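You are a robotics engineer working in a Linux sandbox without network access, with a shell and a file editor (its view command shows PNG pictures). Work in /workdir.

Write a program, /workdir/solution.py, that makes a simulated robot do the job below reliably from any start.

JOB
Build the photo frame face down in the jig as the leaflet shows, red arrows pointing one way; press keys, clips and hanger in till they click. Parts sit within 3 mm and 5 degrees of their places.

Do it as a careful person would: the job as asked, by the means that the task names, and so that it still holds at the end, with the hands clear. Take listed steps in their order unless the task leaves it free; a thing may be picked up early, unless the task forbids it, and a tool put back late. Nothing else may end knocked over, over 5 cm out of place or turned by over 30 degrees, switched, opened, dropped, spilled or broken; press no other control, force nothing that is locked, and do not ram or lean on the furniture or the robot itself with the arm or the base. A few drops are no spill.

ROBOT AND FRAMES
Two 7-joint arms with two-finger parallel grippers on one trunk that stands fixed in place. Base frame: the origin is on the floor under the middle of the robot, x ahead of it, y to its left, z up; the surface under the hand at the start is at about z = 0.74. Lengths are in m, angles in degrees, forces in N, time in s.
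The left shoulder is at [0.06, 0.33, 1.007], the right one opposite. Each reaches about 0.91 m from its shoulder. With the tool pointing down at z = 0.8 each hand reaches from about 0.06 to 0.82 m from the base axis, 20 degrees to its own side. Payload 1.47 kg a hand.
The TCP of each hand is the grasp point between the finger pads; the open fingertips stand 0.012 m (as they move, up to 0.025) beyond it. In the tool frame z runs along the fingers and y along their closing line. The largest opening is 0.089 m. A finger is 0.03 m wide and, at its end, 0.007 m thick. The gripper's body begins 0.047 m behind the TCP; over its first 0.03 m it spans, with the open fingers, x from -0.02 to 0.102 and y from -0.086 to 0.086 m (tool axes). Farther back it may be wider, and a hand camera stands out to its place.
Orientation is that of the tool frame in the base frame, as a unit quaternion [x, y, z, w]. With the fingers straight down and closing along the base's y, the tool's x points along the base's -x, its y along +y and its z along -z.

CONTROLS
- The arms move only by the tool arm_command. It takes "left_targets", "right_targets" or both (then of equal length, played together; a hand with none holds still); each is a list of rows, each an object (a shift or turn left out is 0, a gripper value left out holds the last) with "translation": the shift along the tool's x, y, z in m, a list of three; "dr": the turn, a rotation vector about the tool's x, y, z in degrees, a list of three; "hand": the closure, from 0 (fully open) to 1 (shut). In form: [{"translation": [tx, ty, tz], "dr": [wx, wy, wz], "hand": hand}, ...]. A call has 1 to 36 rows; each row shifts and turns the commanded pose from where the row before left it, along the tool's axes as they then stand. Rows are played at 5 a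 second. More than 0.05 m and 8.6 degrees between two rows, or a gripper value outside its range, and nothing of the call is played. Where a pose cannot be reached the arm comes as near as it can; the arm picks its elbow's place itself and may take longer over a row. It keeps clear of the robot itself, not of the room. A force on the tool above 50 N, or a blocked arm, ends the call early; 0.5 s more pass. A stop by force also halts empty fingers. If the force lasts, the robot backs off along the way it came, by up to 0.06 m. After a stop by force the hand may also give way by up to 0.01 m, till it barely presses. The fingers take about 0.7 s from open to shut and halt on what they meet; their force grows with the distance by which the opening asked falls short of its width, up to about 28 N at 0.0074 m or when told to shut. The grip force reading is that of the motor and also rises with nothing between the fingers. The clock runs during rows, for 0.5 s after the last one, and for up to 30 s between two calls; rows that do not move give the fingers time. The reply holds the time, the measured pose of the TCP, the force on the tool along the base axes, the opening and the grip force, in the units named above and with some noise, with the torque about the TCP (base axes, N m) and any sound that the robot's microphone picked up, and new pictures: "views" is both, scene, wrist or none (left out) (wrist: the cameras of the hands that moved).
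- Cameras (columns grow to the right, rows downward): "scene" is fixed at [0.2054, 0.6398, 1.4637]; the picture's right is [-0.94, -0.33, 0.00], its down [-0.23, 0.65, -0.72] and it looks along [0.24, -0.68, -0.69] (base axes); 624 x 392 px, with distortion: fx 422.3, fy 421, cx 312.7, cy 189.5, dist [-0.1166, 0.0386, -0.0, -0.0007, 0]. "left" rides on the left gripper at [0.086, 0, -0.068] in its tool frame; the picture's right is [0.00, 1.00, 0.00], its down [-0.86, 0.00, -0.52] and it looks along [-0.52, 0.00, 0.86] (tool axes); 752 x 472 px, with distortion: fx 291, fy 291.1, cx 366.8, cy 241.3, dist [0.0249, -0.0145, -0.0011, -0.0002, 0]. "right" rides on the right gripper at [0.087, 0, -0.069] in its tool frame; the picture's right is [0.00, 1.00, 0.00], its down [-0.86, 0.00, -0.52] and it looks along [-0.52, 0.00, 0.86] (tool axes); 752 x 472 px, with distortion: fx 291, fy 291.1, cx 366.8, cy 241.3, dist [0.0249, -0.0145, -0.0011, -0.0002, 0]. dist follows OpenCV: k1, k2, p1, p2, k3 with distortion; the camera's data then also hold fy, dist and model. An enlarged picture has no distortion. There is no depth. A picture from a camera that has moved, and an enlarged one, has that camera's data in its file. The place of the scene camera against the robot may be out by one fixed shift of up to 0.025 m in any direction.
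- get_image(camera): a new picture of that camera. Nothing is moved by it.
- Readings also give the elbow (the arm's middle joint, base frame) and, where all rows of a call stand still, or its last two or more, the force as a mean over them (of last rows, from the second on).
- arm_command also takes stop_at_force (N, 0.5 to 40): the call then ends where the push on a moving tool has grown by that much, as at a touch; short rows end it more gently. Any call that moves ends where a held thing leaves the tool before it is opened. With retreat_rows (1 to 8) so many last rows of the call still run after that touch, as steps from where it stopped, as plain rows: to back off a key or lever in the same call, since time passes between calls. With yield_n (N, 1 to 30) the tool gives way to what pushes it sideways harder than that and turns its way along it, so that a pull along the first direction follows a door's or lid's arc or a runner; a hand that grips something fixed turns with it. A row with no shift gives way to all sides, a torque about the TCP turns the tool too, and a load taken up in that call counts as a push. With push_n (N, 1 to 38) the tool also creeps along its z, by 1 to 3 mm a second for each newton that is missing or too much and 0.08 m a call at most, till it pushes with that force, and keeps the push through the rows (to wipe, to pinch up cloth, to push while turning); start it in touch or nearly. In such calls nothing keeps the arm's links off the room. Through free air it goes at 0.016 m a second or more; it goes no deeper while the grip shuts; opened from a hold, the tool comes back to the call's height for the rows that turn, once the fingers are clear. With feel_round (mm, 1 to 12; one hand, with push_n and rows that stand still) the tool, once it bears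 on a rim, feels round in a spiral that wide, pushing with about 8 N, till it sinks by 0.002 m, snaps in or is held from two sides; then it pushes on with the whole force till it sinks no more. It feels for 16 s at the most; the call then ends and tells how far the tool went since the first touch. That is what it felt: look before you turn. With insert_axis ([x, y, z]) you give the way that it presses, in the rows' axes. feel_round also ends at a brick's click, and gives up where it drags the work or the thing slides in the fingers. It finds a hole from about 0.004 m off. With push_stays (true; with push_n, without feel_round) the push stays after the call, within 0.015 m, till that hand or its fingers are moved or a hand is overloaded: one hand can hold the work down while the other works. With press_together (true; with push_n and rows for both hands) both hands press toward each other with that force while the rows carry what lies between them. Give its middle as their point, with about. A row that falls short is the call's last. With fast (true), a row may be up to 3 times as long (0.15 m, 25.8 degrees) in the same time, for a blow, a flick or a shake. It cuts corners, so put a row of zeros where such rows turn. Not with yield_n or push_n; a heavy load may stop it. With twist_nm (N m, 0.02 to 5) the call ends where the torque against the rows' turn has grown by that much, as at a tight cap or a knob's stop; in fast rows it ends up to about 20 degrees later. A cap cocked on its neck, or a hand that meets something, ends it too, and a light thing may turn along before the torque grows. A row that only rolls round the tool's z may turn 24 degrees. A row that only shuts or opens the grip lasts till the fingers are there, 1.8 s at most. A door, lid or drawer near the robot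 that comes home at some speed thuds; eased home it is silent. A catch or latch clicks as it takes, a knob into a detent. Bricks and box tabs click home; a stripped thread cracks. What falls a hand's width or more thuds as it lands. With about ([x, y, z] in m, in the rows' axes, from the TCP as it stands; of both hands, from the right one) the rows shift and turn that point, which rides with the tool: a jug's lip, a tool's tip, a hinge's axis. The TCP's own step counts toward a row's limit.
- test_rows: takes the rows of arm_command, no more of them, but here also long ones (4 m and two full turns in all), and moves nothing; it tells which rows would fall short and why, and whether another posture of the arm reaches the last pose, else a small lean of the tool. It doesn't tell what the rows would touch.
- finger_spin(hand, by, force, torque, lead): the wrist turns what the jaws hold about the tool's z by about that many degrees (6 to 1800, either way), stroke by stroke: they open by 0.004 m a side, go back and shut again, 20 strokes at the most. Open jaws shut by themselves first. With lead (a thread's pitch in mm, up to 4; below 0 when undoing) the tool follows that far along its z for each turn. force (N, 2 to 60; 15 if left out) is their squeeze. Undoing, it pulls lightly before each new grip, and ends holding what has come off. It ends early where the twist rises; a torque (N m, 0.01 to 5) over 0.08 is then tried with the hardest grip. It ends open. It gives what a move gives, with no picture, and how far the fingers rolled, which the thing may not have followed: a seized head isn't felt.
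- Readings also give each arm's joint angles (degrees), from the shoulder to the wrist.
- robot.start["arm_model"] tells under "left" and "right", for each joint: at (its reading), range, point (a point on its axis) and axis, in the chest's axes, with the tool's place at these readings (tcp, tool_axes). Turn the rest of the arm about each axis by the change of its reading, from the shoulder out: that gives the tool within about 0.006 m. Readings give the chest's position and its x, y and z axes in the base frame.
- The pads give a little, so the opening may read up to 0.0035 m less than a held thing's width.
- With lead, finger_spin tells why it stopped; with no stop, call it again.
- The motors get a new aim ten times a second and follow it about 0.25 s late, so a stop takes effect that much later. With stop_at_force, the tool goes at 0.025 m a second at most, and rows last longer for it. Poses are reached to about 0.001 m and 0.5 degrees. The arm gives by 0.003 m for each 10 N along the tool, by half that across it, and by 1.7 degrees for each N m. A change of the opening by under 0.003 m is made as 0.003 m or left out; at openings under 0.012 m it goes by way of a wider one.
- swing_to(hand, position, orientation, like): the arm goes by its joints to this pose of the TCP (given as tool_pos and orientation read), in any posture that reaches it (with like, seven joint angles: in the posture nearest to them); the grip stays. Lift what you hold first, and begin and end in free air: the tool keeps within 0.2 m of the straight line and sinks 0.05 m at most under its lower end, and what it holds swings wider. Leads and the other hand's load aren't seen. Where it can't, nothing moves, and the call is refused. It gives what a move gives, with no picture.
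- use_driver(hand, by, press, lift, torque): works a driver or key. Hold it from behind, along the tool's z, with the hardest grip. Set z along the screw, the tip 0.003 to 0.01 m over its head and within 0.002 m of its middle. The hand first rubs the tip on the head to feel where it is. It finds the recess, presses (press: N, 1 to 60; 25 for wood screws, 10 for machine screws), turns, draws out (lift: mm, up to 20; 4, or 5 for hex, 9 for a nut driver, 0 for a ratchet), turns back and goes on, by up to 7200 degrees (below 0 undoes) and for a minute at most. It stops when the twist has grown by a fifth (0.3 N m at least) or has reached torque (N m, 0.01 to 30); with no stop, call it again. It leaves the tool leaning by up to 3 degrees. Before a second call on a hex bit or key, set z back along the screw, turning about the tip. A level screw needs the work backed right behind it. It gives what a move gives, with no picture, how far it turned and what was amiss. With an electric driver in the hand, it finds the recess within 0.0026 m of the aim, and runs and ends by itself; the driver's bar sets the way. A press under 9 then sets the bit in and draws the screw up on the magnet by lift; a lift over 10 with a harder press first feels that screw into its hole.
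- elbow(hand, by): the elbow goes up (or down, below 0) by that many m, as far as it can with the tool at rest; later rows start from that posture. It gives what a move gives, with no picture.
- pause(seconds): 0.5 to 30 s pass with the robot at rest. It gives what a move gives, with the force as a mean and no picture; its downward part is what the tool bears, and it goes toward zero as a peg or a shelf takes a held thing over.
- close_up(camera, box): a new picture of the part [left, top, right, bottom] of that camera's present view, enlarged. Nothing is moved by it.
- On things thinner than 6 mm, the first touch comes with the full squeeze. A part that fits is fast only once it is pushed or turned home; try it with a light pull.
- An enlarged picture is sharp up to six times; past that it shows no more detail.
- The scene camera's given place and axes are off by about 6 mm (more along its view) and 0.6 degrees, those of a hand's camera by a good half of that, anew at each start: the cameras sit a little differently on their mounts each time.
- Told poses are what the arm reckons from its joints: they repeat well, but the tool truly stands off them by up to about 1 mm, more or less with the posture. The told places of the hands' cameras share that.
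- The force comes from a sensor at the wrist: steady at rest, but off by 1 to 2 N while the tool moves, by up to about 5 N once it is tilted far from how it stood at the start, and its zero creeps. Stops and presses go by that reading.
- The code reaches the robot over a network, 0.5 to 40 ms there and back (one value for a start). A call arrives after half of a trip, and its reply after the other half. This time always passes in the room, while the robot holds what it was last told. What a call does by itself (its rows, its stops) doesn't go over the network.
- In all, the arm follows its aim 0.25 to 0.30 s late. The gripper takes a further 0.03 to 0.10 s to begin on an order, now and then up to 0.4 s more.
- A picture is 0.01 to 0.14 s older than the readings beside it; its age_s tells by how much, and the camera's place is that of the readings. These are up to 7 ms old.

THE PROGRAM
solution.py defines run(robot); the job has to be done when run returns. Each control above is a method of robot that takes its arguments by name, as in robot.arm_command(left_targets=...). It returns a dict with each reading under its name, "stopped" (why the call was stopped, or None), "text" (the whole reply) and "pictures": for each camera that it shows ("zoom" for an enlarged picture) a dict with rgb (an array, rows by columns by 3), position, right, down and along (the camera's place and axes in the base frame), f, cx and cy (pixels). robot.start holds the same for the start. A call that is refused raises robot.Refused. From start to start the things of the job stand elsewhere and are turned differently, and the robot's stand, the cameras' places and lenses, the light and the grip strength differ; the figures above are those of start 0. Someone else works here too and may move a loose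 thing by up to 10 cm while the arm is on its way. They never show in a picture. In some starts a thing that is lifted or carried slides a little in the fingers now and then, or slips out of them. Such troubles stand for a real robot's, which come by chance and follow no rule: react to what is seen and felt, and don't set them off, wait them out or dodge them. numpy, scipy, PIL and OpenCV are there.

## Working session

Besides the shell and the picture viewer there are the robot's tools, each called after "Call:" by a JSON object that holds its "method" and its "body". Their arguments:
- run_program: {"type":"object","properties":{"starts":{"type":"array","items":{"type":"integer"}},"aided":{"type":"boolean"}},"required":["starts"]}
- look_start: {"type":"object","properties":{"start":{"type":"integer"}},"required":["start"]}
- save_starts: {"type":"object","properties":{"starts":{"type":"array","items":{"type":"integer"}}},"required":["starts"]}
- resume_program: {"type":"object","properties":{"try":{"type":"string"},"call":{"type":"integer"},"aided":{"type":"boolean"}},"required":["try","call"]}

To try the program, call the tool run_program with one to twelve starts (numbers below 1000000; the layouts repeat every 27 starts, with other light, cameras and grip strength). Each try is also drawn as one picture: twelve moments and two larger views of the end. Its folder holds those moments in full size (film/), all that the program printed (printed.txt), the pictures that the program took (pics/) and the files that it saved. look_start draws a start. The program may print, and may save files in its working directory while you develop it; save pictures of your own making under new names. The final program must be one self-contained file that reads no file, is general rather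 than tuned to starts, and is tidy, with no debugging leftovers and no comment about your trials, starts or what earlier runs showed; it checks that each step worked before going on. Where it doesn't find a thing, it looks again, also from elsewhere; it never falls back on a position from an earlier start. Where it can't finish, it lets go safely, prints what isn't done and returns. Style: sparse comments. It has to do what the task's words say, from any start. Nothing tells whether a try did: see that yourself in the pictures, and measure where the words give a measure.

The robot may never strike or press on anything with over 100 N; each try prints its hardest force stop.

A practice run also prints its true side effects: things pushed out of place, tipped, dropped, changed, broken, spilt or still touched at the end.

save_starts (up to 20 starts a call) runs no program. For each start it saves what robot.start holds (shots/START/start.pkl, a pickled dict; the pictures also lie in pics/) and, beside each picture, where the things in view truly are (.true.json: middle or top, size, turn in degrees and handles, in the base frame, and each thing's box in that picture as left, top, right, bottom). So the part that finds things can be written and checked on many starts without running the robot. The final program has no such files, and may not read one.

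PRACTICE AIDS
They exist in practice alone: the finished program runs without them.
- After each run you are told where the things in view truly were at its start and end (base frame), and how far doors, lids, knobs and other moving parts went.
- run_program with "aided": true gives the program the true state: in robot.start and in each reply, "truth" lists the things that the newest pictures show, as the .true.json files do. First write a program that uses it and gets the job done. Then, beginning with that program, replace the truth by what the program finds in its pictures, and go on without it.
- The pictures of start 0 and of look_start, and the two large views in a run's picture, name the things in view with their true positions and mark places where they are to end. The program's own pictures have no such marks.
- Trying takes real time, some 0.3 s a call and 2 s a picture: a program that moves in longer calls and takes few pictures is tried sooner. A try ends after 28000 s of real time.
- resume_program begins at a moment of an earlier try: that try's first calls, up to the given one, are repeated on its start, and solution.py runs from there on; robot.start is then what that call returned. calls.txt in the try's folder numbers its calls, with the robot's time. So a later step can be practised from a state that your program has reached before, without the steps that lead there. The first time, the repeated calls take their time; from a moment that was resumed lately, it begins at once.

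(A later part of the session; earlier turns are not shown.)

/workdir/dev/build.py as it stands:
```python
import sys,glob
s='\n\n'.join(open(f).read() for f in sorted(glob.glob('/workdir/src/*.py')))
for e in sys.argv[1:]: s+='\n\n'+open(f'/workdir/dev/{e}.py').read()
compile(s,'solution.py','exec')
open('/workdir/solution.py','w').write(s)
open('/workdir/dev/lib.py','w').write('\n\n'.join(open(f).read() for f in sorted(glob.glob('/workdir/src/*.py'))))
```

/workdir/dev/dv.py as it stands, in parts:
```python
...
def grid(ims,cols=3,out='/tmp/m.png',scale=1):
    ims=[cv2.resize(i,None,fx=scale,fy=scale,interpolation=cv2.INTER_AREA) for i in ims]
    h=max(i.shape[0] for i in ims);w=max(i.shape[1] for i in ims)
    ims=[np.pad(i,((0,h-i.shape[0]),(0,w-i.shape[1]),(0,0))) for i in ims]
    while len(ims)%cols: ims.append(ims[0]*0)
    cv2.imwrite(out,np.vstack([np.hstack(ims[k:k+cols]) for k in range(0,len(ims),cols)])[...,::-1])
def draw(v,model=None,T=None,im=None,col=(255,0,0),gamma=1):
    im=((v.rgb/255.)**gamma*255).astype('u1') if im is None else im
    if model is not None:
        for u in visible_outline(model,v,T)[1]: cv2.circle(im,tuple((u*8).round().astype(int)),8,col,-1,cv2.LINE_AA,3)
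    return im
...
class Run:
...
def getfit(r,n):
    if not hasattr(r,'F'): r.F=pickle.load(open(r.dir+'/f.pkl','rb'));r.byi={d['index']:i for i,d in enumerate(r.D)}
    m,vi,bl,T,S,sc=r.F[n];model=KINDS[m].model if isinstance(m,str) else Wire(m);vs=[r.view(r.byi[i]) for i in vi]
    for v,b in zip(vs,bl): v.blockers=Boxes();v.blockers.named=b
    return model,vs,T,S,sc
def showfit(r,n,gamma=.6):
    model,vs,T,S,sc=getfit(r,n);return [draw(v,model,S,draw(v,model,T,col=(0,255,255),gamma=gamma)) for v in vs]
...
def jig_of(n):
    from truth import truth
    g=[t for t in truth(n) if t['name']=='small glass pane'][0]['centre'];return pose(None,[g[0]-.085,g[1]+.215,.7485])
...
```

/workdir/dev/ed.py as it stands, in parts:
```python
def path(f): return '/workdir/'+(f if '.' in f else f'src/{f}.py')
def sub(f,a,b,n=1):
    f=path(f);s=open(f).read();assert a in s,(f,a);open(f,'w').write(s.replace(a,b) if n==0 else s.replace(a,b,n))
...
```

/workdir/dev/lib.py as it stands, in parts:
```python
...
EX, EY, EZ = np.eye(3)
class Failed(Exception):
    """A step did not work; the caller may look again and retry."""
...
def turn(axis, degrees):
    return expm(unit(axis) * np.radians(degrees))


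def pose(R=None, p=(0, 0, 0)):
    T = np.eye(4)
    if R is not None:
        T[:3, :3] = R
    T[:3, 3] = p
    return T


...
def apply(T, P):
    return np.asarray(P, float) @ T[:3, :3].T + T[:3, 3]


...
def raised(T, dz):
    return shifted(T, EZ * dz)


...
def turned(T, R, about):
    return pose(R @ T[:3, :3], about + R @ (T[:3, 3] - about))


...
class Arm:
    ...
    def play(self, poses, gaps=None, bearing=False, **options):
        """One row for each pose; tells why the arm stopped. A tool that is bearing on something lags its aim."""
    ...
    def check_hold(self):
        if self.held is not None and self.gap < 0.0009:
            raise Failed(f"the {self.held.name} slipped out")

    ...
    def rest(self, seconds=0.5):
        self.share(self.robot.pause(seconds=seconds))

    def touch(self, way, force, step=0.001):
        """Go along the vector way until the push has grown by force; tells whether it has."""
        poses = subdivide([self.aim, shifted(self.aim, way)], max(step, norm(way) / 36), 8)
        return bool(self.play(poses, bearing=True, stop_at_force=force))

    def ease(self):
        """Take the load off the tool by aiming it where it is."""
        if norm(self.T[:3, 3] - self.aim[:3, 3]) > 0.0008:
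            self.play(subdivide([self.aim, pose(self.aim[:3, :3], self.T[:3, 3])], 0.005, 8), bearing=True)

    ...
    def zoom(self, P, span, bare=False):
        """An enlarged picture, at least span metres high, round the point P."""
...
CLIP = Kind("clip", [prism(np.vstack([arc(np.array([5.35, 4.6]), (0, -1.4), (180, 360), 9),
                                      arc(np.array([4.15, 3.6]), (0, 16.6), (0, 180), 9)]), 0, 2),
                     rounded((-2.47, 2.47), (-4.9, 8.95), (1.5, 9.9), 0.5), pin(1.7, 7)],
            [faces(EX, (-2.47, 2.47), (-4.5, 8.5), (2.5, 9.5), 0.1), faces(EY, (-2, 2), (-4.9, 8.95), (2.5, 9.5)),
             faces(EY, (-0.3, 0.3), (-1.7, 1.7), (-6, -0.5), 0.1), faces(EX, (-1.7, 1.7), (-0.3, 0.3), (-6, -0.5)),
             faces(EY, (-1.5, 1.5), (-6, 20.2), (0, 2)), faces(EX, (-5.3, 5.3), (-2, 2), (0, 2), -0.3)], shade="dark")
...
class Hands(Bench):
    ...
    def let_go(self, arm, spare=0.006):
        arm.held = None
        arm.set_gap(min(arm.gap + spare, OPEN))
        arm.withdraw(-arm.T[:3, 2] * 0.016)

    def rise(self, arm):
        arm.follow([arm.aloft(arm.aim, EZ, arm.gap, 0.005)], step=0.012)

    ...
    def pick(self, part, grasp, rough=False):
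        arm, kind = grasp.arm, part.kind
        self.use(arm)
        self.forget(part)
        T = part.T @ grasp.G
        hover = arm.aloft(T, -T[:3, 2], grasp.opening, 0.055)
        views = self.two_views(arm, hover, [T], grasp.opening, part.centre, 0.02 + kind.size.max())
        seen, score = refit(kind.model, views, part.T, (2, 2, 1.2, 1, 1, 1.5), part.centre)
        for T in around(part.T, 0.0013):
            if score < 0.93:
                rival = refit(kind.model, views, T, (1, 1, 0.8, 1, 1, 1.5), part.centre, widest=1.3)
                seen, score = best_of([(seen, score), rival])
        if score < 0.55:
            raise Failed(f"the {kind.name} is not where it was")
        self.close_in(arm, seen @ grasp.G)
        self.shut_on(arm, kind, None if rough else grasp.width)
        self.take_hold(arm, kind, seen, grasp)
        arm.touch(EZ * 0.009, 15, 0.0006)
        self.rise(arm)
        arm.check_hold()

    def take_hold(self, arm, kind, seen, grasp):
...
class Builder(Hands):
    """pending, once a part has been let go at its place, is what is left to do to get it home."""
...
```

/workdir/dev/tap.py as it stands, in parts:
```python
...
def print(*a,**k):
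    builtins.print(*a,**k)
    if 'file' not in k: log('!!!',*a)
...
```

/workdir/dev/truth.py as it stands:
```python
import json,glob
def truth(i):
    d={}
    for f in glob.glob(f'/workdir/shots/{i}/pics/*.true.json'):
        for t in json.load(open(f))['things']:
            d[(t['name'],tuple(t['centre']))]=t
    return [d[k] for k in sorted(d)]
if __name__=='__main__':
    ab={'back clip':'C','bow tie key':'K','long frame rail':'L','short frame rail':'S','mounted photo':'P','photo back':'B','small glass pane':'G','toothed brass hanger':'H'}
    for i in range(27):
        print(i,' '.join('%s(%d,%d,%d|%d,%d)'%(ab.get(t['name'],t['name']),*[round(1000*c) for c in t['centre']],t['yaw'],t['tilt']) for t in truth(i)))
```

```bash
cd /workdir && cat > dev/t2.py <<'E'
from dv import *
r=Run('032_start212')
model,vs,T,S,sc=getfit(r,130)
ims=[draw(v,gamma=.5) for v in vs]+showfit(r,130)
r2=Run('032_start208')
ims+=showfit(r2,195)
grid(ims,2)
E
cd dev && python3 t2.py; python3 - <<'E'
import sys;sys.path.insert(0,'/workdir/dev')
from truth import truth
import numpy as np
from dv import jig_of
for n in range(27):
    J=jig_of(n)
    print(n,[(tuple(((np.array(t['centre'])-J[:3,3])*1000).round().astype(int)),round(t['tilt']),round(t['yaw'])) for t in truth(n) if t['name']=='back clip'])
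E
```

```text
0 [((np.int64(-211), np.int64(-314), np.int64(-4)), 106, -170), ((np.int64(-211), np.int64(110), np.int64(-4)), 106, 136), ((np.int64(-119), np.int64(-398), np.int64(5)), 106, 168), ((np.int64(-60), np.int64(-376), np.int64(5)), 106, -148)]
1 [((np.int64(-203), np.int64(-125), np.int64(-4)), 106, -178), ((np.int64(79), np.int64(-128), np.int64(5)), 106, 130), ((np.int64(113), np.int64(-361), np.int64(5)), 106, -77), ((np.int64(119), np.int64(-387), np.int64(5)), 106, 125)]
2 [((np.int64(-187), np.int64(48), np.int64(-3)), 44, -180), ((np.int64(-144), np.int64(-370), np.int64(15)), 0, 20), ((np.int64(-75), np.int64(-369), np.int64(5)), 106, -58), ((np.int64(-11), np.int64(-126), np.int64(5)), 106, -96)]
3 [((np.int64(-212), np.int64(-378), np.int64(-4)), 106, 68), ((np.int64(-124), np.int64(-443), np.int64(-8)), 0, -105), ((np.int64(-80), np.int64(-345), np.int64(5)), 106, -42), ((np.int64(123), np.int64(-383), np.int64(5)), 106, 30)]
4 [((np.int64(-192), np.int64(-90), np.int64(-1)), 180, 166), ((np.int64(-192), np.int64(-2), np.int64(-4)), 106, -66), ((np.int64(-107), np.int64(-324), np.int64(5)), 106, -25), ((np.int64(-84), np.int64(-416), np.int64(5)), 106, -63)]
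5 [((np.int64(-195), np.int64(-88), np.int64(-4)), 106, -8), ((np.int64(-106), np.int64(-314), np.int64(5)), 106, 149), ((np.int64(-97), np.int64(-376), np.int64(5)), 106, 177), ((np.int64(139), np.int64(-341), np.int64(5)), 106, 31)]
6 [((np.int64(-214), np.int64(-168), np.int64(-4)), 106, 128), ((np.int64(-197), np.int64(-379), np.int64(-4)), 106, -169), ((np.int64(-170), np.int64(-326), np.int64(5)), 106, 24), ((np.int64(114), np.int64(-329), np.int64(5)), 106, -63)]
7 [((np.int64(-212), np.int64(-427), np.int64(-4)), 106, 173), ((np.int64(-85), np.int64(-330), np.int64(5)), 106, 57), ((np.int64(19), np.int64(-123), np.int64(5)), 106, 76), ((np.int64(117), np.int64(-334), np.int64(5)), 106, 54)]
8 [((np.int64(-210), np.int64(-388), np.int64(-4)), 106, 104), ((np.int64(-198), np.int64(-237), np.int64(-1)), 180, 156), ((np.int64(-173), np.int64(-26), np.int64(5)), 106, 28), ((np.int64(-160), np.int64(65), np.int64(5)), 106, -15)]
9 [((np.int64(-200), np.int64(-360), np.int64(-4)), 106, 116), ((np.int64(-132), np.int64(-440), np.int64(-4)), 106, 84), ((np.int64(-73), np.int64(-413), np.int64(5)), 106, -82), ((np.int64(-44), np.int64(-128), np.int64(5)), 106, -120)]
10 [((np.int64(-200), np.int64(-280), np.int64(-1)), 180, 118), ((np.int64(-192), np.int64(122), np.int64(-4)), 106, -154), ((np.int64(-167), np.int64(-101), np.int64(5)), 106, 1), ((np.int64(-77), np.int64(-384), np.int64(5)), 106, -136)]
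11 [((np.int64(-208), np.int64(-181), np.int64(-4)), 106, 72), ((np.int64(-191), np.int64(-347), np.int64(-4)), 50, -162), ((np.int64(-86), np.int64(-331), np.int64(5)), 106, 94), ((np.int64(72), np.int64(-460), np.int64(-4)), 106, 56)]
12 [((np.int64(-187), np.int64(-416), np.int64(-4)), 106, -33), ((np.int64(-174), np.int64(-145), np.int64(5)), 106, -10), ((np.int64(-97), np.int64(-160), np.int64(5)), 106, -10), ((np.int64(-85), np.int64(-352), np.int64(5)), 106, 170)]
13 [((np.int64(-204), np.int64(-322), np.int64(-1)), 180, -123), ((np.int64(-201), np.int64(-126), np.int64(-4)), 106, 151), ((np.int64(-69), np.int64(-318), np.int64(5)), 106, -83), ((np.int64(-64), np.int64(-369), np.int64(5)), 106, 122)]
14 [((np.int64(-183), np.int64(-456), np.int64(-4)), 106, -122), ((np.int64(-107), np.int64(-382), np.int64(5)), 106, 86), ((np.int64(-106), np.int64(-318), np.int64(5)), 106, 153), ((np.int64(14), np.int64(-122), np.int64(5)), 106, 107)]
15 [((np.int64(-187), np.int64(-27), np.int64(-4)), 106, -140), ((np.int64(-21), np.int64(-125), np.int64(5)), 106, -63), ((np.int64(19), np.int64(-205), np.int64(5)), 106, 46), ((np.int64(39), np.int64(-307), np.int64(5)), 106, 174)]
16 [((np.int64(-175), np.int64(-313), np.int64(5)), 106, 5), ((np.int64(-175), np.int64(-171), np.int64(5)), 106, -2), ((np.int64(167), np.int64(-156), np.int64(-4)), 106, -97), ((np.int64(186), np.int64(-291), np.int64(-4)), 106, 89)]
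17 [((np.int64(-208), np.int64(-80), np.int64(-4)), 106, 135), ((np.int64(-207), np.int64(130), np.int64(-4)), 106, -9), ((np.int64(-158), np.int64(6), np.int64(5)), 106, -7)]
18 [((np.int64(-177), np.int64(-207), np.int64(5)), 106, 2), ((np.int64(-165), np.int64(-116), np.int64(5)), 106, -27), ((np.int64(-112), np.int64(-125), np.int64(5)), 106, -168), ((np.int64(14), np.int64(-304), np.int64(5)), 106, 178)]
19 [((np.int64(-131), np.int64(-341), np.int64(5)), 106, -123), ((np.int64(-64), np.int64(-390), np.int64(5)), 106, -20), ((np.int64(33), np.int64(-311), np.int64(5)), 106, -111), ((np.int64(140), np.int64(-123), np.int64(5)), 106, -67)]
20 [((np.int64(-216), np.int64(-401), np.int64(-4)), 106, 69), ((np.int64(-191), np.int64(-36), np.int64(-4)), 106, -58), ((np.int64(-104), np.int64(-367), np.int64(5)), 106, -143), ((np.int64(-54), np.int64(-440), np.int64(-1)), 180, -92)]
21 [((np.int64(-142), np.int64(-141), np.int64(11)), 0, -8), ((np.int64(-79), np.int64(-420), np.int64(5)), 106, 34), ((np.int64(-74), np.int64(-304), np.int64(5)), 106, 32), ((np.int64(165), np.int64(-283), np.int64(-4)), 106, 118)]
22 [((np.int64(-204), np.int64(-129), np.int64(-4)), 106, 178), ((np.int64(-187), np.int64(-377), np.int64(1)), 102, -177), ((np.int64(-105), np.int64(-173), np.int64(5)), 106, 171)]
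23 [((np.int64(-122), np.int64(-291), np.int64(12)), 1, 101), ((np.int64(25), np.int64(-185), np.int64(5)), 106, -151), ((np.int64(109), np.int64(-308), np.int64(5)), 106, -101), ((np.int64(173), np.int64(-272), np.int64(-4)), 106, -157)]
24 [((np.int64(-204), np.int64(-352), np.int64(-4)), 106, 88), ((np.int64(-160), np.int64(-328), np.int64(5)), 106, 60), ((np.int64(-137), np.int64(-423), np.int64(5)), 106, 91)]
25 [((np.int64(-211), np.int64(-130), np.int64(-4)), 106, -176), ((np.int64(-188), np.int64(-371), np.int64(-4)), 106, -155), ((np.int64(-177), np.int64(-262), np.int64(5)), 106, 24), ((np.int64(-100), np.int64(-288), np.int64(5)), 106, -111)]
26 [((np.int64(-203), np.int64(-351), np.int64(-4)), 106, 159), ((np.int64(-169), np.int64(16), np.int64(5)), 106, -6), ((np.int64(-105), np.int64(-185), np.int64(5)), 106, 162), ((np.int64(69), np.int64(-127), np.int64(5)), 106, -71)]
```

View /tmp/m.png

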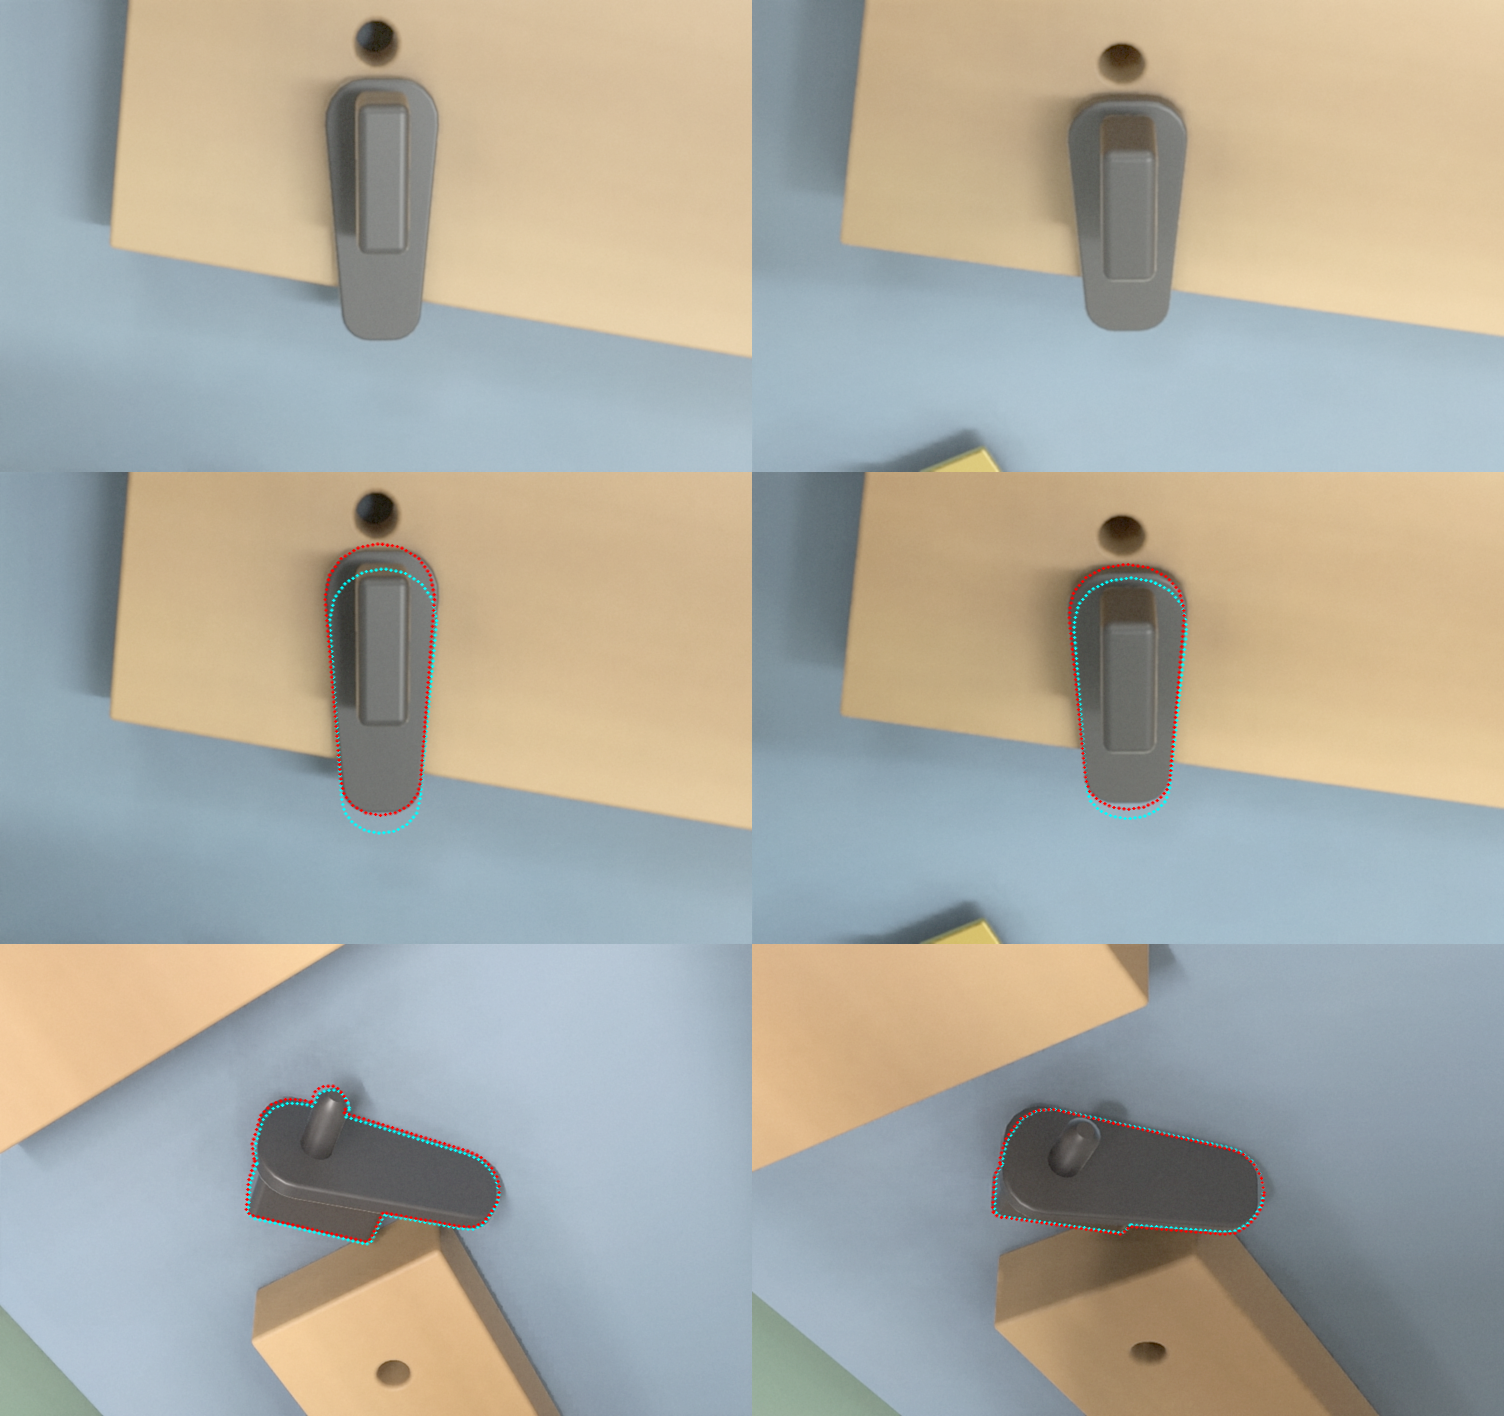

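```bash
cd /workdir && sed -n 893,902p runs/032_start212/calls.txt | cut -c1-200; cat dev/e15.py; sed -n 80,120p dev/tap.py; grep -n "pick #.*clip \[-12[0-9]\. -29" -A14 runs/029_start158/log.txt | cut -c1-200; grep -n "pick #.*clip \[-1[0-9][0-9]\. *-2[0-9][0-9]\. *1[0-9]\." -A14 runs/032_start212/log.txt | grep -v fit | cut -c1-200 | tail -20
```

```text
893 1636.9 s arm_command
894 1639.8 s arm_command
895 1640.6 s arm_command
896 1641.3 s arm_command
897 1642.9 s arm_command
898 1644.8 s arm_command
899 1646.4 s arm_command
900 1648.1 s arm_command
901 1649.1 s pause
902 1650.9 s arm_command
def _run(robot):
    CAP[0]=robot.start['time']+600
    b=Builder(robot);b.home.update(list(STEPS[0].items())[:3]);b.locate();b.stocked=True
    b.last_seen=apply(b.J,[-.089,.002,.014])
    b.step(STEPS[0]);print(list(b.home))
def peck(self,arm,T,entry):
    self.PT=T;self.PL=[]
    try: r=_peck(self,arm,T,entry)
    finally: log('pecks',arm.held.name,arm.name,len(self.PL),*self.PL)
    return r
Builder.peck=peck
_dab=Builder.dab
def dab(self,arm,*a):
    r=_dab(self,arm,*a);self.PL.append(((arm.T-self.PT)[:3,3]*1000).round(1));return r
Builder.dab=dab
_fh=Builder.feel_heights
def feel_heights(self,*a,**k):
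    r=_fh(self,*a,**k);log('heights',self.active.name,r*1000,'lean %.0f'%np.degrees(np.arccos(min(1,-self.active.T[2,2]))));return r
Builder.feel_heights=feel_heights
_init=Builder.__init__
def init(self,r): _init(self,r);B[0]=self
Builder.__init__=init
def dump(extra=None): pickle.dump((extra,DATA,TRUE),open('d.pkl','wb'));pickle.dump(FITS,open('f.pkl','wb'))
_run=run
def run(robot):
    for n in('left','right'):
        if n not in robot.start['pictures']: robot.start['pictures'][n]=Tap(robot).get_image(camera=n)['pictures'][n]
    try: _run(Tap(robot))
    except Exception: log(traceback.format_exc());builtins.print(traceback.format_exc()[-500:])
    finally: dump(B[0].J);print(f'calls {Tap.n} pics {Tap.pics} t {Tap.t:.0f} cpu {time.process_time():.0f} real {time.time()-T0:.0f}')
371:> pick #762 <clip [-125. -292.   12.] up [-0.02  0.01  1.  ] > <G right w4.9 1.89 z[ 0.  0. -1.] in[ 8.    0.   27.41]>
372- fit124 clip [v111 v112] 0.82 [-0.88 -0.16  2.31] [-0.12  0.76  0.1 ] 
373- fit125 clip [v111 v112] 0.76 [-0.45  0.01  1.3 ] [ 0.24 -0.01 -0.18] 
374- fit126 clip [v111 v112] 0.76 [-1.7   0.02  1.21] [ 0.25 -0.07 -0.19] 
375- fit127 clip [v111 v112] 0.77 [-1.03 -1.08  1.13] [ 0.31 -0.15 -0.24] 
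376- fit128 clip [v111 v112] 0.76 [ 0.22 -1.1   1.2 ] [ 0.3  -0.15 -0.28] 
377- fit129 clip [v111 v112] 0.76 [ 0.82 -0.    1.33] [ 0.21  0.01 -0.2 ] 
378- fit130 clip [v111 v112] 0.79 [0.06 1.04 1.57] [0.09 0.23 0.27] 
379- fit131 clip [v111 v112] 0.80 [-1.18  0.85  1.46] [-0.17 -0.05  1.13] 
380- # 772 r  [3.5] [ 321.  -373.9  788.7] [0.7, -0.5, 0.3] 0.0108 
381- shut 0.0052 [1.3 3.1 0.1]
382-!!! Looking again: the clip slipped out.
383-> inspect_small #776 [-122. -293.    5.] dark
384-< inspect_small <clip [-135. -290.   15.] up [0.01 0.03 1.  ] > 1.4s
385-> gather #786 clip 4 [-122. -293.    5.]
--
631:> pick #1298 <clip [-126. -290.   15.] up [0.01 0.03 1.  ] > <G right w4.9 1.82 z[ 0.  0. -1.] in[ 8.    0.   27.41]>
632- # 1300 r swing_to [] [ 356.3 -355.7  950.5] [1.1, -0.9, 0.4] 0.0108 
633- fit233 clip [v163 v164] 0.18 [-1.27  2.27  1.16] [ 0.15 -0.08 -3.  ] 
634-!!! Looking again: the clip is not where it was.
635-> inspect_small #1306 [-126. -290.   15.] dark
636-< inspect_small <clip [-127. -284.   15.] up [ 0.96 -0.08 -0.28] > 1.7s
637-> gather #1316 clip 3 [-126. -290.   15.]
638-> direct_grasp #1316 <clip [-127. -284.   15.] up [ 0.96 -0.08 -0.28] > T[ 0. 61. 30.] [<<run_path>.Grip object at 0x7effc94343e0> <<run_path>.Grip object at 0x7effc96e1490>] 0.003
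639-> direct_grasp #1316 <clip [-127. -284.   15.] up [ 0.96 -0.08 -0.28] > T[ 0. 61. 30.] [<<run_path>.Grip object at 0x7effc94343e0> <<run_path>.Grip object at 0x7effc96e1490>]
640-> handover_grasps #1316 <clip [-127. -284.   15.] up [ 0.96 -0.08 -0.28] > T[ 0. 61. 30.]
641-< handover_grasps [<G right w3.4 0.53 z[-0.96  0.    0.28] in[18.12  0.   20.94]> <G left w4.9 1.99 z[ 0.  0. -1.] in[ 4.    0.   27.41]> T[484. -86. 848.]] 0.2s
642-> pick #1316 <clip [-127. -284.   15.] up [ 0.96 -0.08 -0.28] > <G right w3.4 0.53 z[-0.96  0.    0.28] in[18.12  0.   20.94]>
643- fit241 clip [v168 v169] 0.84 [-0.05  0.04  0.2 ] [-0.1   0.26 -0.18] 
644- fit242 clip [v168 v169] 0.84 [-0.06  0.07  0.28] [-0.06  0.53 -0.24] 
645- fit243 clip [v168 v169] 0.84 [-1.34  0.07  0.29] [-0.08  0.6  -0.26] 
402-> put_small #899 right T[  0. -61.  30.]
403- # 900 r  [] [ 372.5 -259.5  829.8] [1.4, 0.0, -0.3] 0.0 stopped in row 6 (right hand): the held thing left the tool
404-!!! Looking again: the clip slipped out.
--
502:> pick #1119 <clip [-126. -292.   14.] up [-0.01  0.05  1.  ] > <G right w4.9 1.91 z[ 0.  0. -1.] in[ 8.    0.   27.41]>
503- # 1121 r swing_to [] [ 384.2 -304.   950.1] [1.5, 0.1, -0.1] 0.0885 
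505-!!! Looking again: the clip is not where it was.
506-> inspect_small #1127 [-126. -292.   14.] dark
507-< inspect_small <clip [-127. -283.   14.] up [ 0.96 -0.08 -0.28] > 1.9s
508-> gather #1137 clip 3 [-126. -292.   14.]
509-> direct_grasp #1137 <clip [-127. -283.   14.] up [ 0.96 -0.08 -0.28] > T[ 0. 61. 30.] [<<run_path>.Grip object at 0x7f1dff57c640> <<run_path>.Grip object at 0x7f1dff7b95b0>] 0.003
510-> direct_grasp #1137 <clip [-127. -283.   14.] up [ 0.96 -0.08 -0.28] > T[ 0. 61. 30.] [<<run_path>.Grip object at 0x7f1dff57c640> <<run_path>.Grip object at 0x7f1dff7b95b0>]
511-> handover_grasps #1137 <clip [-127. -283.   14.] up [ 0.96 -0.08 -0.28] > T[ 0. 61. 30.]
512-< handover_grasps [<G right w3.4 0.59 z[-0.96  0.    0.28] in[18.12  0.   22.13]> <G left w4.9 2.00 z[ 0.  0. -1.] in[ 4.    0.   27.41]> T[484. -30. 848.]] 0.2s
513:> pick #1137 <clip [-127. -283.   14.] up [ 0.96 -0.08 -0.28] > <G right w3.4 0.59 z[-0.96  0.    0.28] in[18.12  0.   22.13]>
522- # 1149 r  [3.5] [ 332.6 -328.9  786.7] [1.7, 0.1, 0.0] 0.0096 
523- shut 0.0033 [1.7 0.1 0.1]
524- # 1153 r  [15] [ 332.6 -328.7  795.9] [1.8, 0.1, 0.0] 0.0033 
525-> hand_over #1154 <G right w3.4 0.59 z[-0.96  0.    0.28] in[18.12  0.   22.13]> <G left w4.9 2.00 z[ 0.  0. -1.] in[ 4.    0.   27.41]> T[484. -30. 848.]
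527- # 1166 l  [3.5] [479.4  -9.2 866.3] [-0.7, 0.0, -0.3] 0.0099 
```

```bash
cd /workdir && cat src/g_bench.py
```

```text
# ---------------------------------------------------------------- the bench, and looking at it

TABLE_TOP = 0.74
FALL = np.arange(40, -7, -1) * MM


class Part:
    def __init__(self, kind, T):
        self.kind, self.T, self.twins = kind, T, kind.twins
        self.tries, self.tumbled = 0, abs(T[2, 2]) < 0.99

    @property
    def centre(self):
        return apply(self.T, self.kind.middle)

    @property
    def poses(self):
        return [self.T @ twin for twin in self.twins]

    def choose(self, options):
        """The best grasp of the options (grasp, pose), if any; its pose becomes the part's."""
        if options:
            grasp, self.T = max(options, key=lambda option: option[0].worth)
            return grasp


class Bench:
    """room holds what is known to stand on the bench; air holds the wider bounds that free moves keep out of."""

    def __init__(self, robot):
        self.room, self.air = Boxes(), Boxes()
        self.arms = left, right = [Arm(robot, name, self.room, self.air) for name in ("left", "right")]
        left.other, right.other = right, left
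        self.air.put("bench", pose(None, EZ * TABLE_TOP), [block((150, 1500), (-1500, 1500), (-200, 60))])
        self.J, self.jig_by, self.located, self.active = None, {}, False, left
        self.loose, self.home, self.dismissed, self.surveys, self.last_seen = [], {}, [], [], None

    def park(self, arm):
        T = pose(downward(-arm.side * 60), [0.3, arm.side * 0.5, TABLE_TOP + 0.28])
        if norm(arm.T[:3, 3] - T[:3, 3]) > 0.02:
            arm.travel(T)

    def use(self, arm):
        """Clear the bench for this arm, and take the jig's place as this arm sees it."""
        self.park(arm.other)
        self.active, self.J = arm, self.jig_by.get(arm, self.J)
        if self.J is not None:
            self.room.put("ground", self.J, GROUND).put("fixtures", self.J, FIXTURES)
            for name, (kind, place) in self.home.items():
                self.room.put(name, self.J @ place, kind.boxes)

    def arms_for(self, P):
        return sorted(self.arms, key=lambda arm: norm(P - arm.shoulder) - 0.06 * (arm is self.active))

    def remember(self, kind, T):
        part = Part(kind, T)
        self.loose.append(part)
        self.room.put(part, T, kind.boxes)
        return part

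    def forget(self, part):
        self.loose.remove(part)
        self.room.drop(part)
        self.last_seen = part.centre

    def known(self, kind):
        return [part for part in self.loose if part.kind is kind]

    def placed(self, kinds):
        return [name for name, (kind, _) in self.home.items() if kind in kinds]

    def plausible(self, kind, T):
        """Could a part lie at T without being in something already known?"""
        sunk = self.room.distance(apply(T, kind.skin[::len(kind.skin) // 300])) < -0.0025
        return sunk.mean() < (0.15 if kind in SMALL else 0.05) and all(
            norm(apply(T, kind.middle) - part.centre) > 0.005 for part in self.loose)

    # ---- the jig

    def spot_jig(self):
        """Roughly, the poses of the jig and of the leaflet's foot."""
        for arm, x, y in ((self.arms[0], 0.53, -0.02), (self.arms[1], 0.45, -0.2), (self.arms[0], 0.45, 0.2)):
            self.use(arm)
            arm.travel(arm.eye_pose(np.array([x, y, TABLE_TOP]), -EZ, 0.46, -arm.side * 10, 31), gap=OPEN)
            arm.rest()
            view = arm.look()
            for T in flat_search(view, TABLE_TOP + 0.019, oblong(*JIG_PLATE), range(-90, 90, 3), warmth, 3, 0.004):
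                for J in (T, T @ at(yaw=180)):
                    if shows_arrow(view, apply(J, EX * 0.119), 0.015):
                        return raised(J, -0.01), leaflet_foot(view, raised(J, -0.01))
        raise Failed("the jig is not to be seen")

    def fence(self, foot):
        """Set the bounds for free moves; without the leaflet's foot, all the room behind the board is barred."""
        half = 300 if foot is None else 230
        stand = (self.J @ at(175, 0, -7) if foot is None else foot) @ pose(turn(EY, 25))
        for boxes in (self.room, self.air):
            boxes.put("leaflet", stand, [block((-6, 150), (-half, half), (0, 315))])
        self.air.put("bench", self.J, [block((-260, 900), (-1500, 1500), (-200, 30)), block(*JIG_PLATE, (0, 40)),
                                       block((430, 900), (-1500, 1500), (0, 1500)),
                                       block((190, 900), (540, 1500), (0, 300))])

    def calibrate(self, arm):
        for side in (60, 120, 0, 150):
            arm.travel(pose(downward(-arm.side * side), apply(self.J, [-0.03, 0, 0.075])), gap=OPEN)
            arm.rest(1)
            if arm.calibrate():
                return
        raise Failed(f"the {arm.name} camera does not see its fingers")

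    def locate(self):
        """Find the jig with each hand's camera."""
        self.J, foot = self.spot_jig()
        self.jig_by.clear()
        self.fence(foot)
        for arm in self.arms[::-1]:
            self.use(arm)
            if arm.true_mount is arm.mount:
                self.calibrate(arm)
            arm.travel(arm.eye_pose(apply(self.J, EX * 0.05), sight_from(180, 12), 0.3, 0, 10), gap=OPEN)
            arm.rest()
            views = [arm.look()]
            if any(arm.vantage(self.J[:3, 3], sight_from(arm.side * azimuth, tilt), 0.3)
                   for tilt in (35, 25) for azimuth in (130, 100, 70)):
                views.append(arm.look())
            for view in views:
                view.blockers.drop("fixtures")
            yaws = heading(self.J[:, 0]) + np.arange(-4, 5)
            T = flat_search(views[0], self.J[2, 3] + 0.01, oblong(*JIG_PLATE), yaws, warmth, 1, 0.002)[0]
            self.J, score = fit(JIG_EDGES, views, raised(T, -0.01), (3, 3, 3, 0.05, 0.05, 1), (3, 3, 2, 2, 2), within=1)
            if score < 0.6:
                raise Failed("the jig's corners are not to be seen")
            self.jig_by[arm] = self.J
            self.fence(foot)
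        self.located = True

    # ---- views

    def close_views(self, P, span, distance, count, arm=None, facing=EZ):
        """Up to count views of the point P from well apart, all by one arm."""
        around = P + np.vstack([arc(span / 6, count=6, span=(0, 300)) @ np.eye(2, 3), [0, 0, 0]])
        for looker in [arm] if arm else self.arms_for(P):
            if arm is None:
                self.use(looker)
            toward = heading(looker.shoulder - P)
            sights = [-EZ] + [sight_from(toward + a, tilt) for tilt in (35, 15, 50)
                              for a in (45, -45, 0, 90, -90, 135, -135, 180)]
            blockers = looker.blockers()
            sights.sort(key=lambda s: blockers.hide(P - s * distance, around).sum() // 2 + 2 * (s @ facing > -0.4))
            views, used = [], []
            for sight in sights:
                apart = all(sight @ other < 0.89 for other in used)
                if len(views) < count and apart and looker.vantage(P, sight, distance):
                    used.append(sight)
                    views.append(looker.zoom(P, span))
            if len(views) > 1:
                return views
        return []

    def sweep(self, near, tilt):
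        """Views that together show the whole bench, beginning round the point near."""
        x, y = np.meshgrid(np.arange(-215, 230, 20), np.arange(-500, 501, 20))
        cells = apply(self.J, np.column_stack([x.ravel(), y.ravel(), np.full(x.size, 4)]) * MM)
        cells = cells[self.room.only("leaflet").distance(cells) > 0.01]
        P = near
        while len(cells):
            first = cells[norm(cells - near).argmin()]
            P = cells[norm(cells - first) < 0.2].mean(0) if P is None else P
            seen = norm(cells - first) < 0.03
            for arm in self.arms_for(P):
                self.use(arm)
                toward = heading(arm.shoulder - P) + 2 * tilt
                if any(arm.vantage(P, sight_from(toward, t), 0.34) for t in (abs(tilt), 15, 30)):
                    view = arm.zoom(P, 0.27)
                    margins = 14 * arc(1, count=4, span=(0, 270))
                    seen |= view.shows(view.project(cells)[:, None] + margins).all(1)
                    yield view
                    break
            cells, P = cells[~seen], None

    # ---- finding parts

    def landing(self, ray):
        """The point of the falling ray that is a small part's half height over the first top that it meets."""
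        tops = self.room.without(*[part for part in self.loose if part.kind in (*SMALL, GLASS)])
        return ray[np.argmax(np.r_[tops.distance(ray[:-1] - EZ * 0.005) < 0, True])]

    def small_leads(self, view):
        """Places in the view where a small part not yet known may lie: (score, point, shade)."""
        known = [part for part in self.loose if part.kind not in SHEETS] + self.placed(SMALL)
        taken = cv2.dilate(view.mask(self.room.only(*known, "leaflet").corners()), disc(5))
        bars, leads = view.mask([apply(self.J, P) for P in BARS]), []
        for shade in ("dark", "brass"):
            for score, uv in spots(view, self.J[2, 3], shade):
                P = self.landing(np.array([view.on_level(uv, self.J[2, 3] + z) for z in FALL]))
                x, y, _ = apply(inv(self.J), P) / MM
                in_slot = min(norm(apply(self.J @ T, EZ * 0.008) - P) for _, T in KEY_PLACES) < 0.011
                if -228 < x < 300 and abs(y) < 560 and not sample(taken, uv):
                    doubtful = in_slot or x < -221 or y > 475 or sample(bars, uv)
                    leads.append((score * (0.3 if doubtful else 1) * (1.4 if shade == "brass" else 1), P, shade))
        return leads

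    def inspect_small(self, P, shade):
        """Look closely at a place; remembers and gives the part that lies there, if any."""
        views = self.close_views(P, 0.048 if shade == "dark" else 0.075, 0.18, 3)
        if not views:
            return None
        sighting, best = Sighting(views, P, shade), (None, 0, None)
        for resting in (True, False):
            for kind in SMALL:
                if kind.shade == shade:
                    best = best_of([best, (*sighting.best(kind, resting), kind)])
            if not 0.35 < best[1] < 0.8:
                break
        T, score, kind = best
        if score < 0.68 or not self.plausible(kind, T):
            self.dismissed.append(P)
            return None
        return self.remember(kind, T)

    def follow_up(self, leads, least, enough=lambda: False):
        """Inspect the leads that score at least so much, the best first; gives the others."""
        def weight(lead):
            return lead[0] * 0.5 ** sum(norm(lead[1] - P) < 0.012 for P in self.dismissed)
        rest, visited = [], []
        for lead in sorted(leads, key=weight, reverse=True):
            _, P, shade = lead
            if self.room.only(*self.loose).distance(P[None])[0] > 0.005 and all(norm(P - Q) > 0.01 for Q in visited):
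                if weight(lead) < least or enough():
                    rest.append(lead)
                else:
                    visited.append(P)
                    self.inspect_small(P, shade)
        return rest

    def inspect_flat(self, P, kinds, guess=None, again=True):
        """Look closely for rails or a sheet round P; once more, from over it, at one that is half seen."""
        views = self.close_views(P, 0.24 if kinds is RAILS else 0.2, 0.3, 2)
        if not views:
            return
        found = [] if guess is None else [(score, kinds[0], T) for T, score in [fit_flat(kinds[0], views, guess)]]
        if not found or found[0][0] < 0.75:
            found = flat_poses(views, kinds, self.J[2, 3])
        for score, kind, T in found:
            middle = apply(T, kind.middle)
            others = self.room.only(*self.loose, *self.placed(kinds))
            if score < 0.6 or others.distance(middle[None])[0] < 0.002:
                continue
            if score < (0.88 if kind in RAILS else 0.75):
                if again and norm(middle - P) > 0.025:
                    self.inspect_flat(middle, kinds, again=False)
                return
            if kind in (PHOTO, BACK):
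                mark = np.array([kind.arrow * MM, 0, kind.size[2]])
                T = next((S for S in (T, T @ at(yaw=180))
                          if any(shows_arrow(view, apply(S, mark), 0.006) for view in views)), None)
            if T is not None and self.plausible(kind, T):
                self.remember(kind, T)
                again = False

    def inspect_fallen(self, P, kind):
        """Look closely round P for a rail that may have come to lie on other things."""
        views = self.close_views(P, 0.24, 0.3, 2)
        for _, _, T in flat_poses(views[:1], (kind,), self.J[2, 3]) if views else ():
            T, score = fit_tilted(kind, views, T, self.J[2, 3])
            if score > 0.88 and self.plausible(kind, T):
                return self.remember(kind, T)

    def gather(self, kind, count, near):
        """Look, round the point near first, till count loose parts of the kind are known or all is seen."""
        def enough():
            return len(self.known(kind)) >= count
        for tilt in (0, 25, -25):
            if enough() or (tilt and self.known(kind)):
                return
            weak, visited = [], []
            for view in self.sweep(near, tilt):
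                if kind in SMALL:
                    weak += self.follow_up(self.small_leads(view), 0.28)
                    self.surveys.append(view)
                else:
                    kinds = RAILS if kind in RAILS else (kind,)
                    for score, k, T in flat_poses([view], kinds, self.J[2, 3]):
                        P = apply(T, k.middle)
                        unknown = self.room.without("ground", "fixtures").distance(P[None])[0] > 0.004
                        if score > 0.6 and unknown and all(norm(P - Q) > 0.04 for Q in visited) and not enough():
                            visited.append(P)
                            self.inspect_flat(P, kinds)
                if enough():
                    return
            self.follow_up([lead for lead in weak if lead[2] == kind.shade], 0.08, enough)
```

```bash
cd /workdir && cat > dev/e16.py <<'E'
def _run(robot):
    CAP[0]=robot.start['time']+600
    b=Builder(robot);arm=b.arms[1];arm.rest()
    z0=arm.T[:3,3].copy();f0=arm.force
    def say(tag): print(tag,(arm.T[:3,3]-z0)*1000,(arm.aim[:3,3]-z0)*1000,arm.force,arm.torque,arm.gap)
    say('start')
    for i in range(4):
        arm.play([raised(arm.aim,0.001)]*3,bearing=True);say('up')
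    S=arm.aim;pin=apply(S,[0.008,0,0.03])
    for k in range(6):
        poses=[turned(S,turn(EZ,a),pin) for a in 20*np.sin(np.linspace(0,4*np.pi,35))[1:]]
        arm.play(poses+[S]*2,bearing=True);say('twist')
        for _ in range(4):
            if arm.force[2]>-10:
                S=raised(S,0.001);arm.play([S]*3,bearing=True);say('up')
        if arm.T[2,3]-z0[2]>0.009: break
    arm.zoom(pin,0.06,True)
E
python3 dev/build.py tap e16
```

```text
(no output)
```

Call:
{"method": "resume_program", "body": {"try": "032_start212", "call": 897}}

```text
start 212: the program ran to its end; ended at 1661 s after 13 calls; force stops 0; side effects: photo clip is still touched; picture: runs/034_start212/film.png
truly, at the start (base frame, m): short frame rail middle [0.455, 0.155, 0.759], turned 0.0 degrees; long frame rail middle [0.245, 0.013, 0.75], turned 90.0 degrees; short frame rail middle [0.501, 0.226, 0.759], turned 16.0 degrees; long frame rail middle [0.455, 0.299, 0.759], turned 0.0 degrees; small glass pane middle [0.53, -0.297, 0.775], turned 0.0 degrees; mounted photo middle [0.4, -0.297, 0.775], turned 0.0 degrees; photo back middle [0.47, -0.452, 0.776], turned -90.0 degrees; bow tie key middle [0.255, 0.288, 0.746], turned -69.0 degrees; back clip middle [0.618, -0.354, 0.745], turned -157.0 degrees; bow tie key middle [0.394, 0.07, 0.755], turned -149.0 degrees; back clip middle [0.322, -0.374, 0.761], turned 101.0 degrees; bow tie key middle [0.583, 0.102, 0.755], turned 16.0 degrees; back clip middle [0.469, -0.267, 0.754], turned -151.0 degrees; bow tie key middle [0.456, 0.092, 0.755], turned -91.0 degrees; back clip middle [0.553, -0.39, 0.754], turned -101.0 degrees; toothed brass hanger middle [0.374, -0.399, 0.754], turned -54.0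 degrees
truly, at the end (base frame, m): short frame rail middle [0.529, -0.087, 0.768], turned -90.0 degrees; long frame rail middle [0.439, -0.15, 0.768], turned 180.0 degrees; short frame rail middle [0.351, -0.085, 0.768], turned 90.0 degrees; long frame rail middle [0.44, -0.022, 0.768], turned 0.0 degrees; photo back middle [0.441, -0.087, 0.776], turned -90.0 degrees; back clip middle [0.618, -0.354, 0.745], turned -157.0 degrees; bow tie key middle [0.347, -0.152, 0.772], turned 179.0 degrees; back clip middle [0.315, -0.375, 0.77], turned 101.0 degrees; back clip middle [0.465, -0.273, 0.754], turned -151.0 degrees; back clip middle [0.548, -0.396, 0.754], turned -100.0 degrees; toothed brass hanger middle [0.369, -0.405, 0.754], turned -53.0 degrees; keepsake plate middle [0.283, 0.538, 0.75], turned -90.0 degrees; keepsake button middle [0.283, 0.438, 0.75], turned -90.0 degrees; peg holder middle [0.283, 0.498, 0.744], turned -90.0 degrees; photo frame job board middle [0.425, -0.085, 0.757], turned -90.0 degrees; joining jig middle [0.44, -0.085, 0.76], turned -90.0 degrees
start [0. 0. 0.] [ 0.9  0.  -0.2] [-1.1  2.9 -0.2] [-0.07  0.22 -0.12] 0.0051
up [ 0.1 -0.2  0.2] [0.9 0.  0.8] [ 2.   2.8 -3.8] [ 0.02  0.13 -0.27] 0.0051
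up [-0.3 -0.1  0.4] [0.9 0.  1.8] [ 0.1  2.  -3. ] [-0.05  0.22 -0.2 ] 0.0051
up [ 0.6 -0.3  0.6] [0.9 0.  2.8] [ 0.6  2.  -4.6] [-0.07  0.09 -0.23] 0.0051
up [0.5 0.  1.1] [0.9 0.  3.8] [ 2.3  1.9 -8.7] [-0.05  0.06 -0.13] 0.0051
twist [0.3 0.4 6.3] [0.9 0.  3.8] [1.  0.4 3.2] [ 0.    0.24 -0.01] 0.0048
up [ 0.1 -0.3  6.6] [0.9 0.  4.8] [0.8 0.  0.3] [ 0.02  0.17 -0.01] 0.0048
up [ 0.4 -0.3  6.6] [0.9 0.  5.8] [ 1.  -0.2 -0.1] [0.02 0.14 0.  ] 0.0048
up [ 0.1 -0.5  8.6] [0.9 0.  6.8] [ 1.3  0.1 -0.2] [-0.03  0.19  0.  ] 0.0048
up [ 0.3 -0.1  9.4] [0.9 0.  7.8] [ 1.2  0.  -0.2] [-0.01  0.18  0.  ] 0.0048
calls 13 pics 3 t 1661 cpu 1 real 1592
```

```bash
cd /workdir && cp -r src src_ctx9 && cat dev/ed.py && cat > dev/t2.py <<'E'
from ed import *
sub('h_hands','''        arm.touch(EZ * 0.009, 15, 0.0006)
        self.rise(arm)
        arm.check_hold()
''','''        if arm.touch(EZ * 0.009, 10, 0.0006):
            self.work_loose(arm)
            raise Failed(f"the {kind.name} was stuck")
        self.rise(arm)
        arm.check_hold()

    def work_loose(self, arm):
        """Twist the held part to and fro under a light pull, which may shift the board; let go if it stays fast."""
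        self.located = False
        twists = np.degrees(0.007 / arm.held.size.max()) * np.sin(np.linspace(0, 2 * np.pi, 25))
        for _ in range(6):
            arm.check_hold()
            pulling, pivot = raised(arm.aim, 0.003), (arm.T @ arm.in_hand)[:3, 3]
            arm.play([turned(pulling, turn(EZ, twist), pivot) for twist in twists], bearing=True)
            arm.ease()
            if not arm.touch(EZ * 0.009, 10, 0.0006):
                return
        self.let_go(arm)
''')
E
cd dev && python3 t2.py && cd .. && cat > dev/e16.py <<'E'
def _run(robot):
    CAP[0]=robot.start['time']+600
    b=Builder(robot);arm=b.arms[1];arm.rest();arm.aim=pose(arm.aim[:3,:3],arm.T[:3,3])
    z0=arm.T[:3,3].copy()
    _p=Arm.play
    def play(self,*a,**k):
        r=_p(self,*a,**k);print(len(a[0]),(arm.T[:3,3]-z0)*1000,(arm.aim[:3,3]-z0)*1000,arm.force,arm.gap,r and r[:60]);return r
    Arm.play=play
    arm.held,arm.in_hand=CLIP,pose(np.diag([1.,-1,-1]),[0.008,0,0.0274])
    if arm.touch(EZ*0.009,10,0.0006): b.work_loose(arm)
    print(arm.held)
E
python3 dev/build.py tap e16
```

```text
def path(f): return '/workdir/'+(f if '.' in f else f'src/{f}.py')
def sub(f,a,b,n=1):
    f=path(f);s=open(f).read();assert a in s,(f,a);open(f,'w').write(s.replace(a,b) if n==0 else s.replace(a,b,n))
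def cut(f,a,b,new):
    f=path(f);s=open(f).read();i=s.index(a);j=s.index(b,i);open(f,'w').write(s[:i]+new+s[j:])
```

Call:
{"method": "resume_program", "body": {"try": "032_start212", "call": 897}}

```text
start 212: the program ran to its end; ended at 1659 s after 9 calls; force stops 1, the hardest at 50 N; side effects: photo clip is still touched; picture: runs/035_start212/film.png
truly, at the start (base frame, m): short frame rail middle [0.455, 0.155, 0.759], turned 0.0 degrees; long frame rail middle [0.245, 0.013, 0.75], turned 90.0 degrees; short frame rail middle [0.501, 0.226, 0.759], turned 16.0 degrees; long frame rail middle [0.455, 0.299, 0.759], turned 0.0 degrees; small glass pane middle [0.53, -0.297, 0.775], turned 0.0 degrees; mounted photo middle [0.4, -0.297, 0.775], turned 0.0 degrees; photo back middle [0.47, -0.452, 0.776], turned -90.0 degrees; bow tie key middle [0.255, 0.288, 0.746], turned -69.0 degrees; back clip middle [0.618, -0.354, 0.745], turned -157.0 degrees; bow tie key middle [0.394, 0.07, 0.755], turned -149.0 degrees; back clip middle [0.322, -0.374, 0.761], turned 101.0 degrees; bow tie key middle [0.583, 0.102, 0.755], turned 16.0 degrees; back clip middle [0.469, -0.267, 0.754], turned -151.0 degrees; bow tie key middle [0.456, 0.092, 0.755], turned -91.0 degrees; back clip middle [0.553, -0.39, 0.754], turned -101.0 degrees; toothed brass hanger middle [0.374, -0.399, 0.754], turned -54.0 degrees
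truly, at the end (base frame, m): short frame rail middle [0.528, -0.087, 0.768], turned -91.0 degrees; long frame rail middle [0.438, -0.15, 0.768], turned 179.0 degrees; short frame rail middle [0.35, -0.085, 0.768], turned 89.0 degrees; long frame rail middle [0.439, -0.022, 0.768], turned 0.0 degrees; photo back middle [0.44, -0.086, 0.776], turned -91.0 degrees; back clip middle [0.618, -0.354, 0.745], turned -157.0 degrees; bow tie key middle [0.346, -0.152, 0.772], turned 179.0 degrees; back clip middle [0.314, -0.376, 0.777], turned 107.0 degrees; back clip middle [0.463, -0.272, 0.754], turned -152.0 degrees; back clip middle [0.546, -0.396, 0.754], turned -101.0 degrees; toothed brass hanger middle [0.366, -0.403, 0.754], turned -54.0 degrees; keepsake plate middle [0.283, 0.538, 0.75], turned -90.0 degrees; keepsake button middle [0.283, 0.438, 0.75], turned -90.0 degrees; peg holder middle [0.283, 0.498, 0.744], turned -90.0 degrees; photo frame job board middle [0.424, -0.084, 0.757], turned -91.0 degrees; joining jig middle [0.439, -0.086, 0.76], turned -91.0 degrees
15 [0.6 0.2 0.2] [0.6 0.2 0.2] [ 1.3  2.1 -0.8] 0.0048 stopped in row 3 (right hand): the force on the tool changed
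25 [1.3 0.8 4.6] [0.6 0.2 3.2] [1.4 9.1 2.7] 0.0051 None
1 [1.8 0.7 5.4] [1.3 0.8 4.6] [ 3.1  7.5 -1.2] 0.0051 None
15 [0.5 0.  7.7] [0.5 0.  7.7] [-0.3 -2.  -0.6] 0.0051 stopped in row 13 (right hand): the force on the tool change
25 [1.  1.1 8.9] [1.  1.1 8.9] [ 1.2  0.4 -0.3] 0.0051 stopped in row 5 (right hand): the force on the tool passed 
15 [ 0.9  0.2 17.3] [ 1.   1.1 17.9] [ 1.2  0.2 -0.3] 0.0048 None
<<run_path>.Kind object at 0x7f9167143020>
calls 9 pics 2 t 1659 cpu 1 real 56
```

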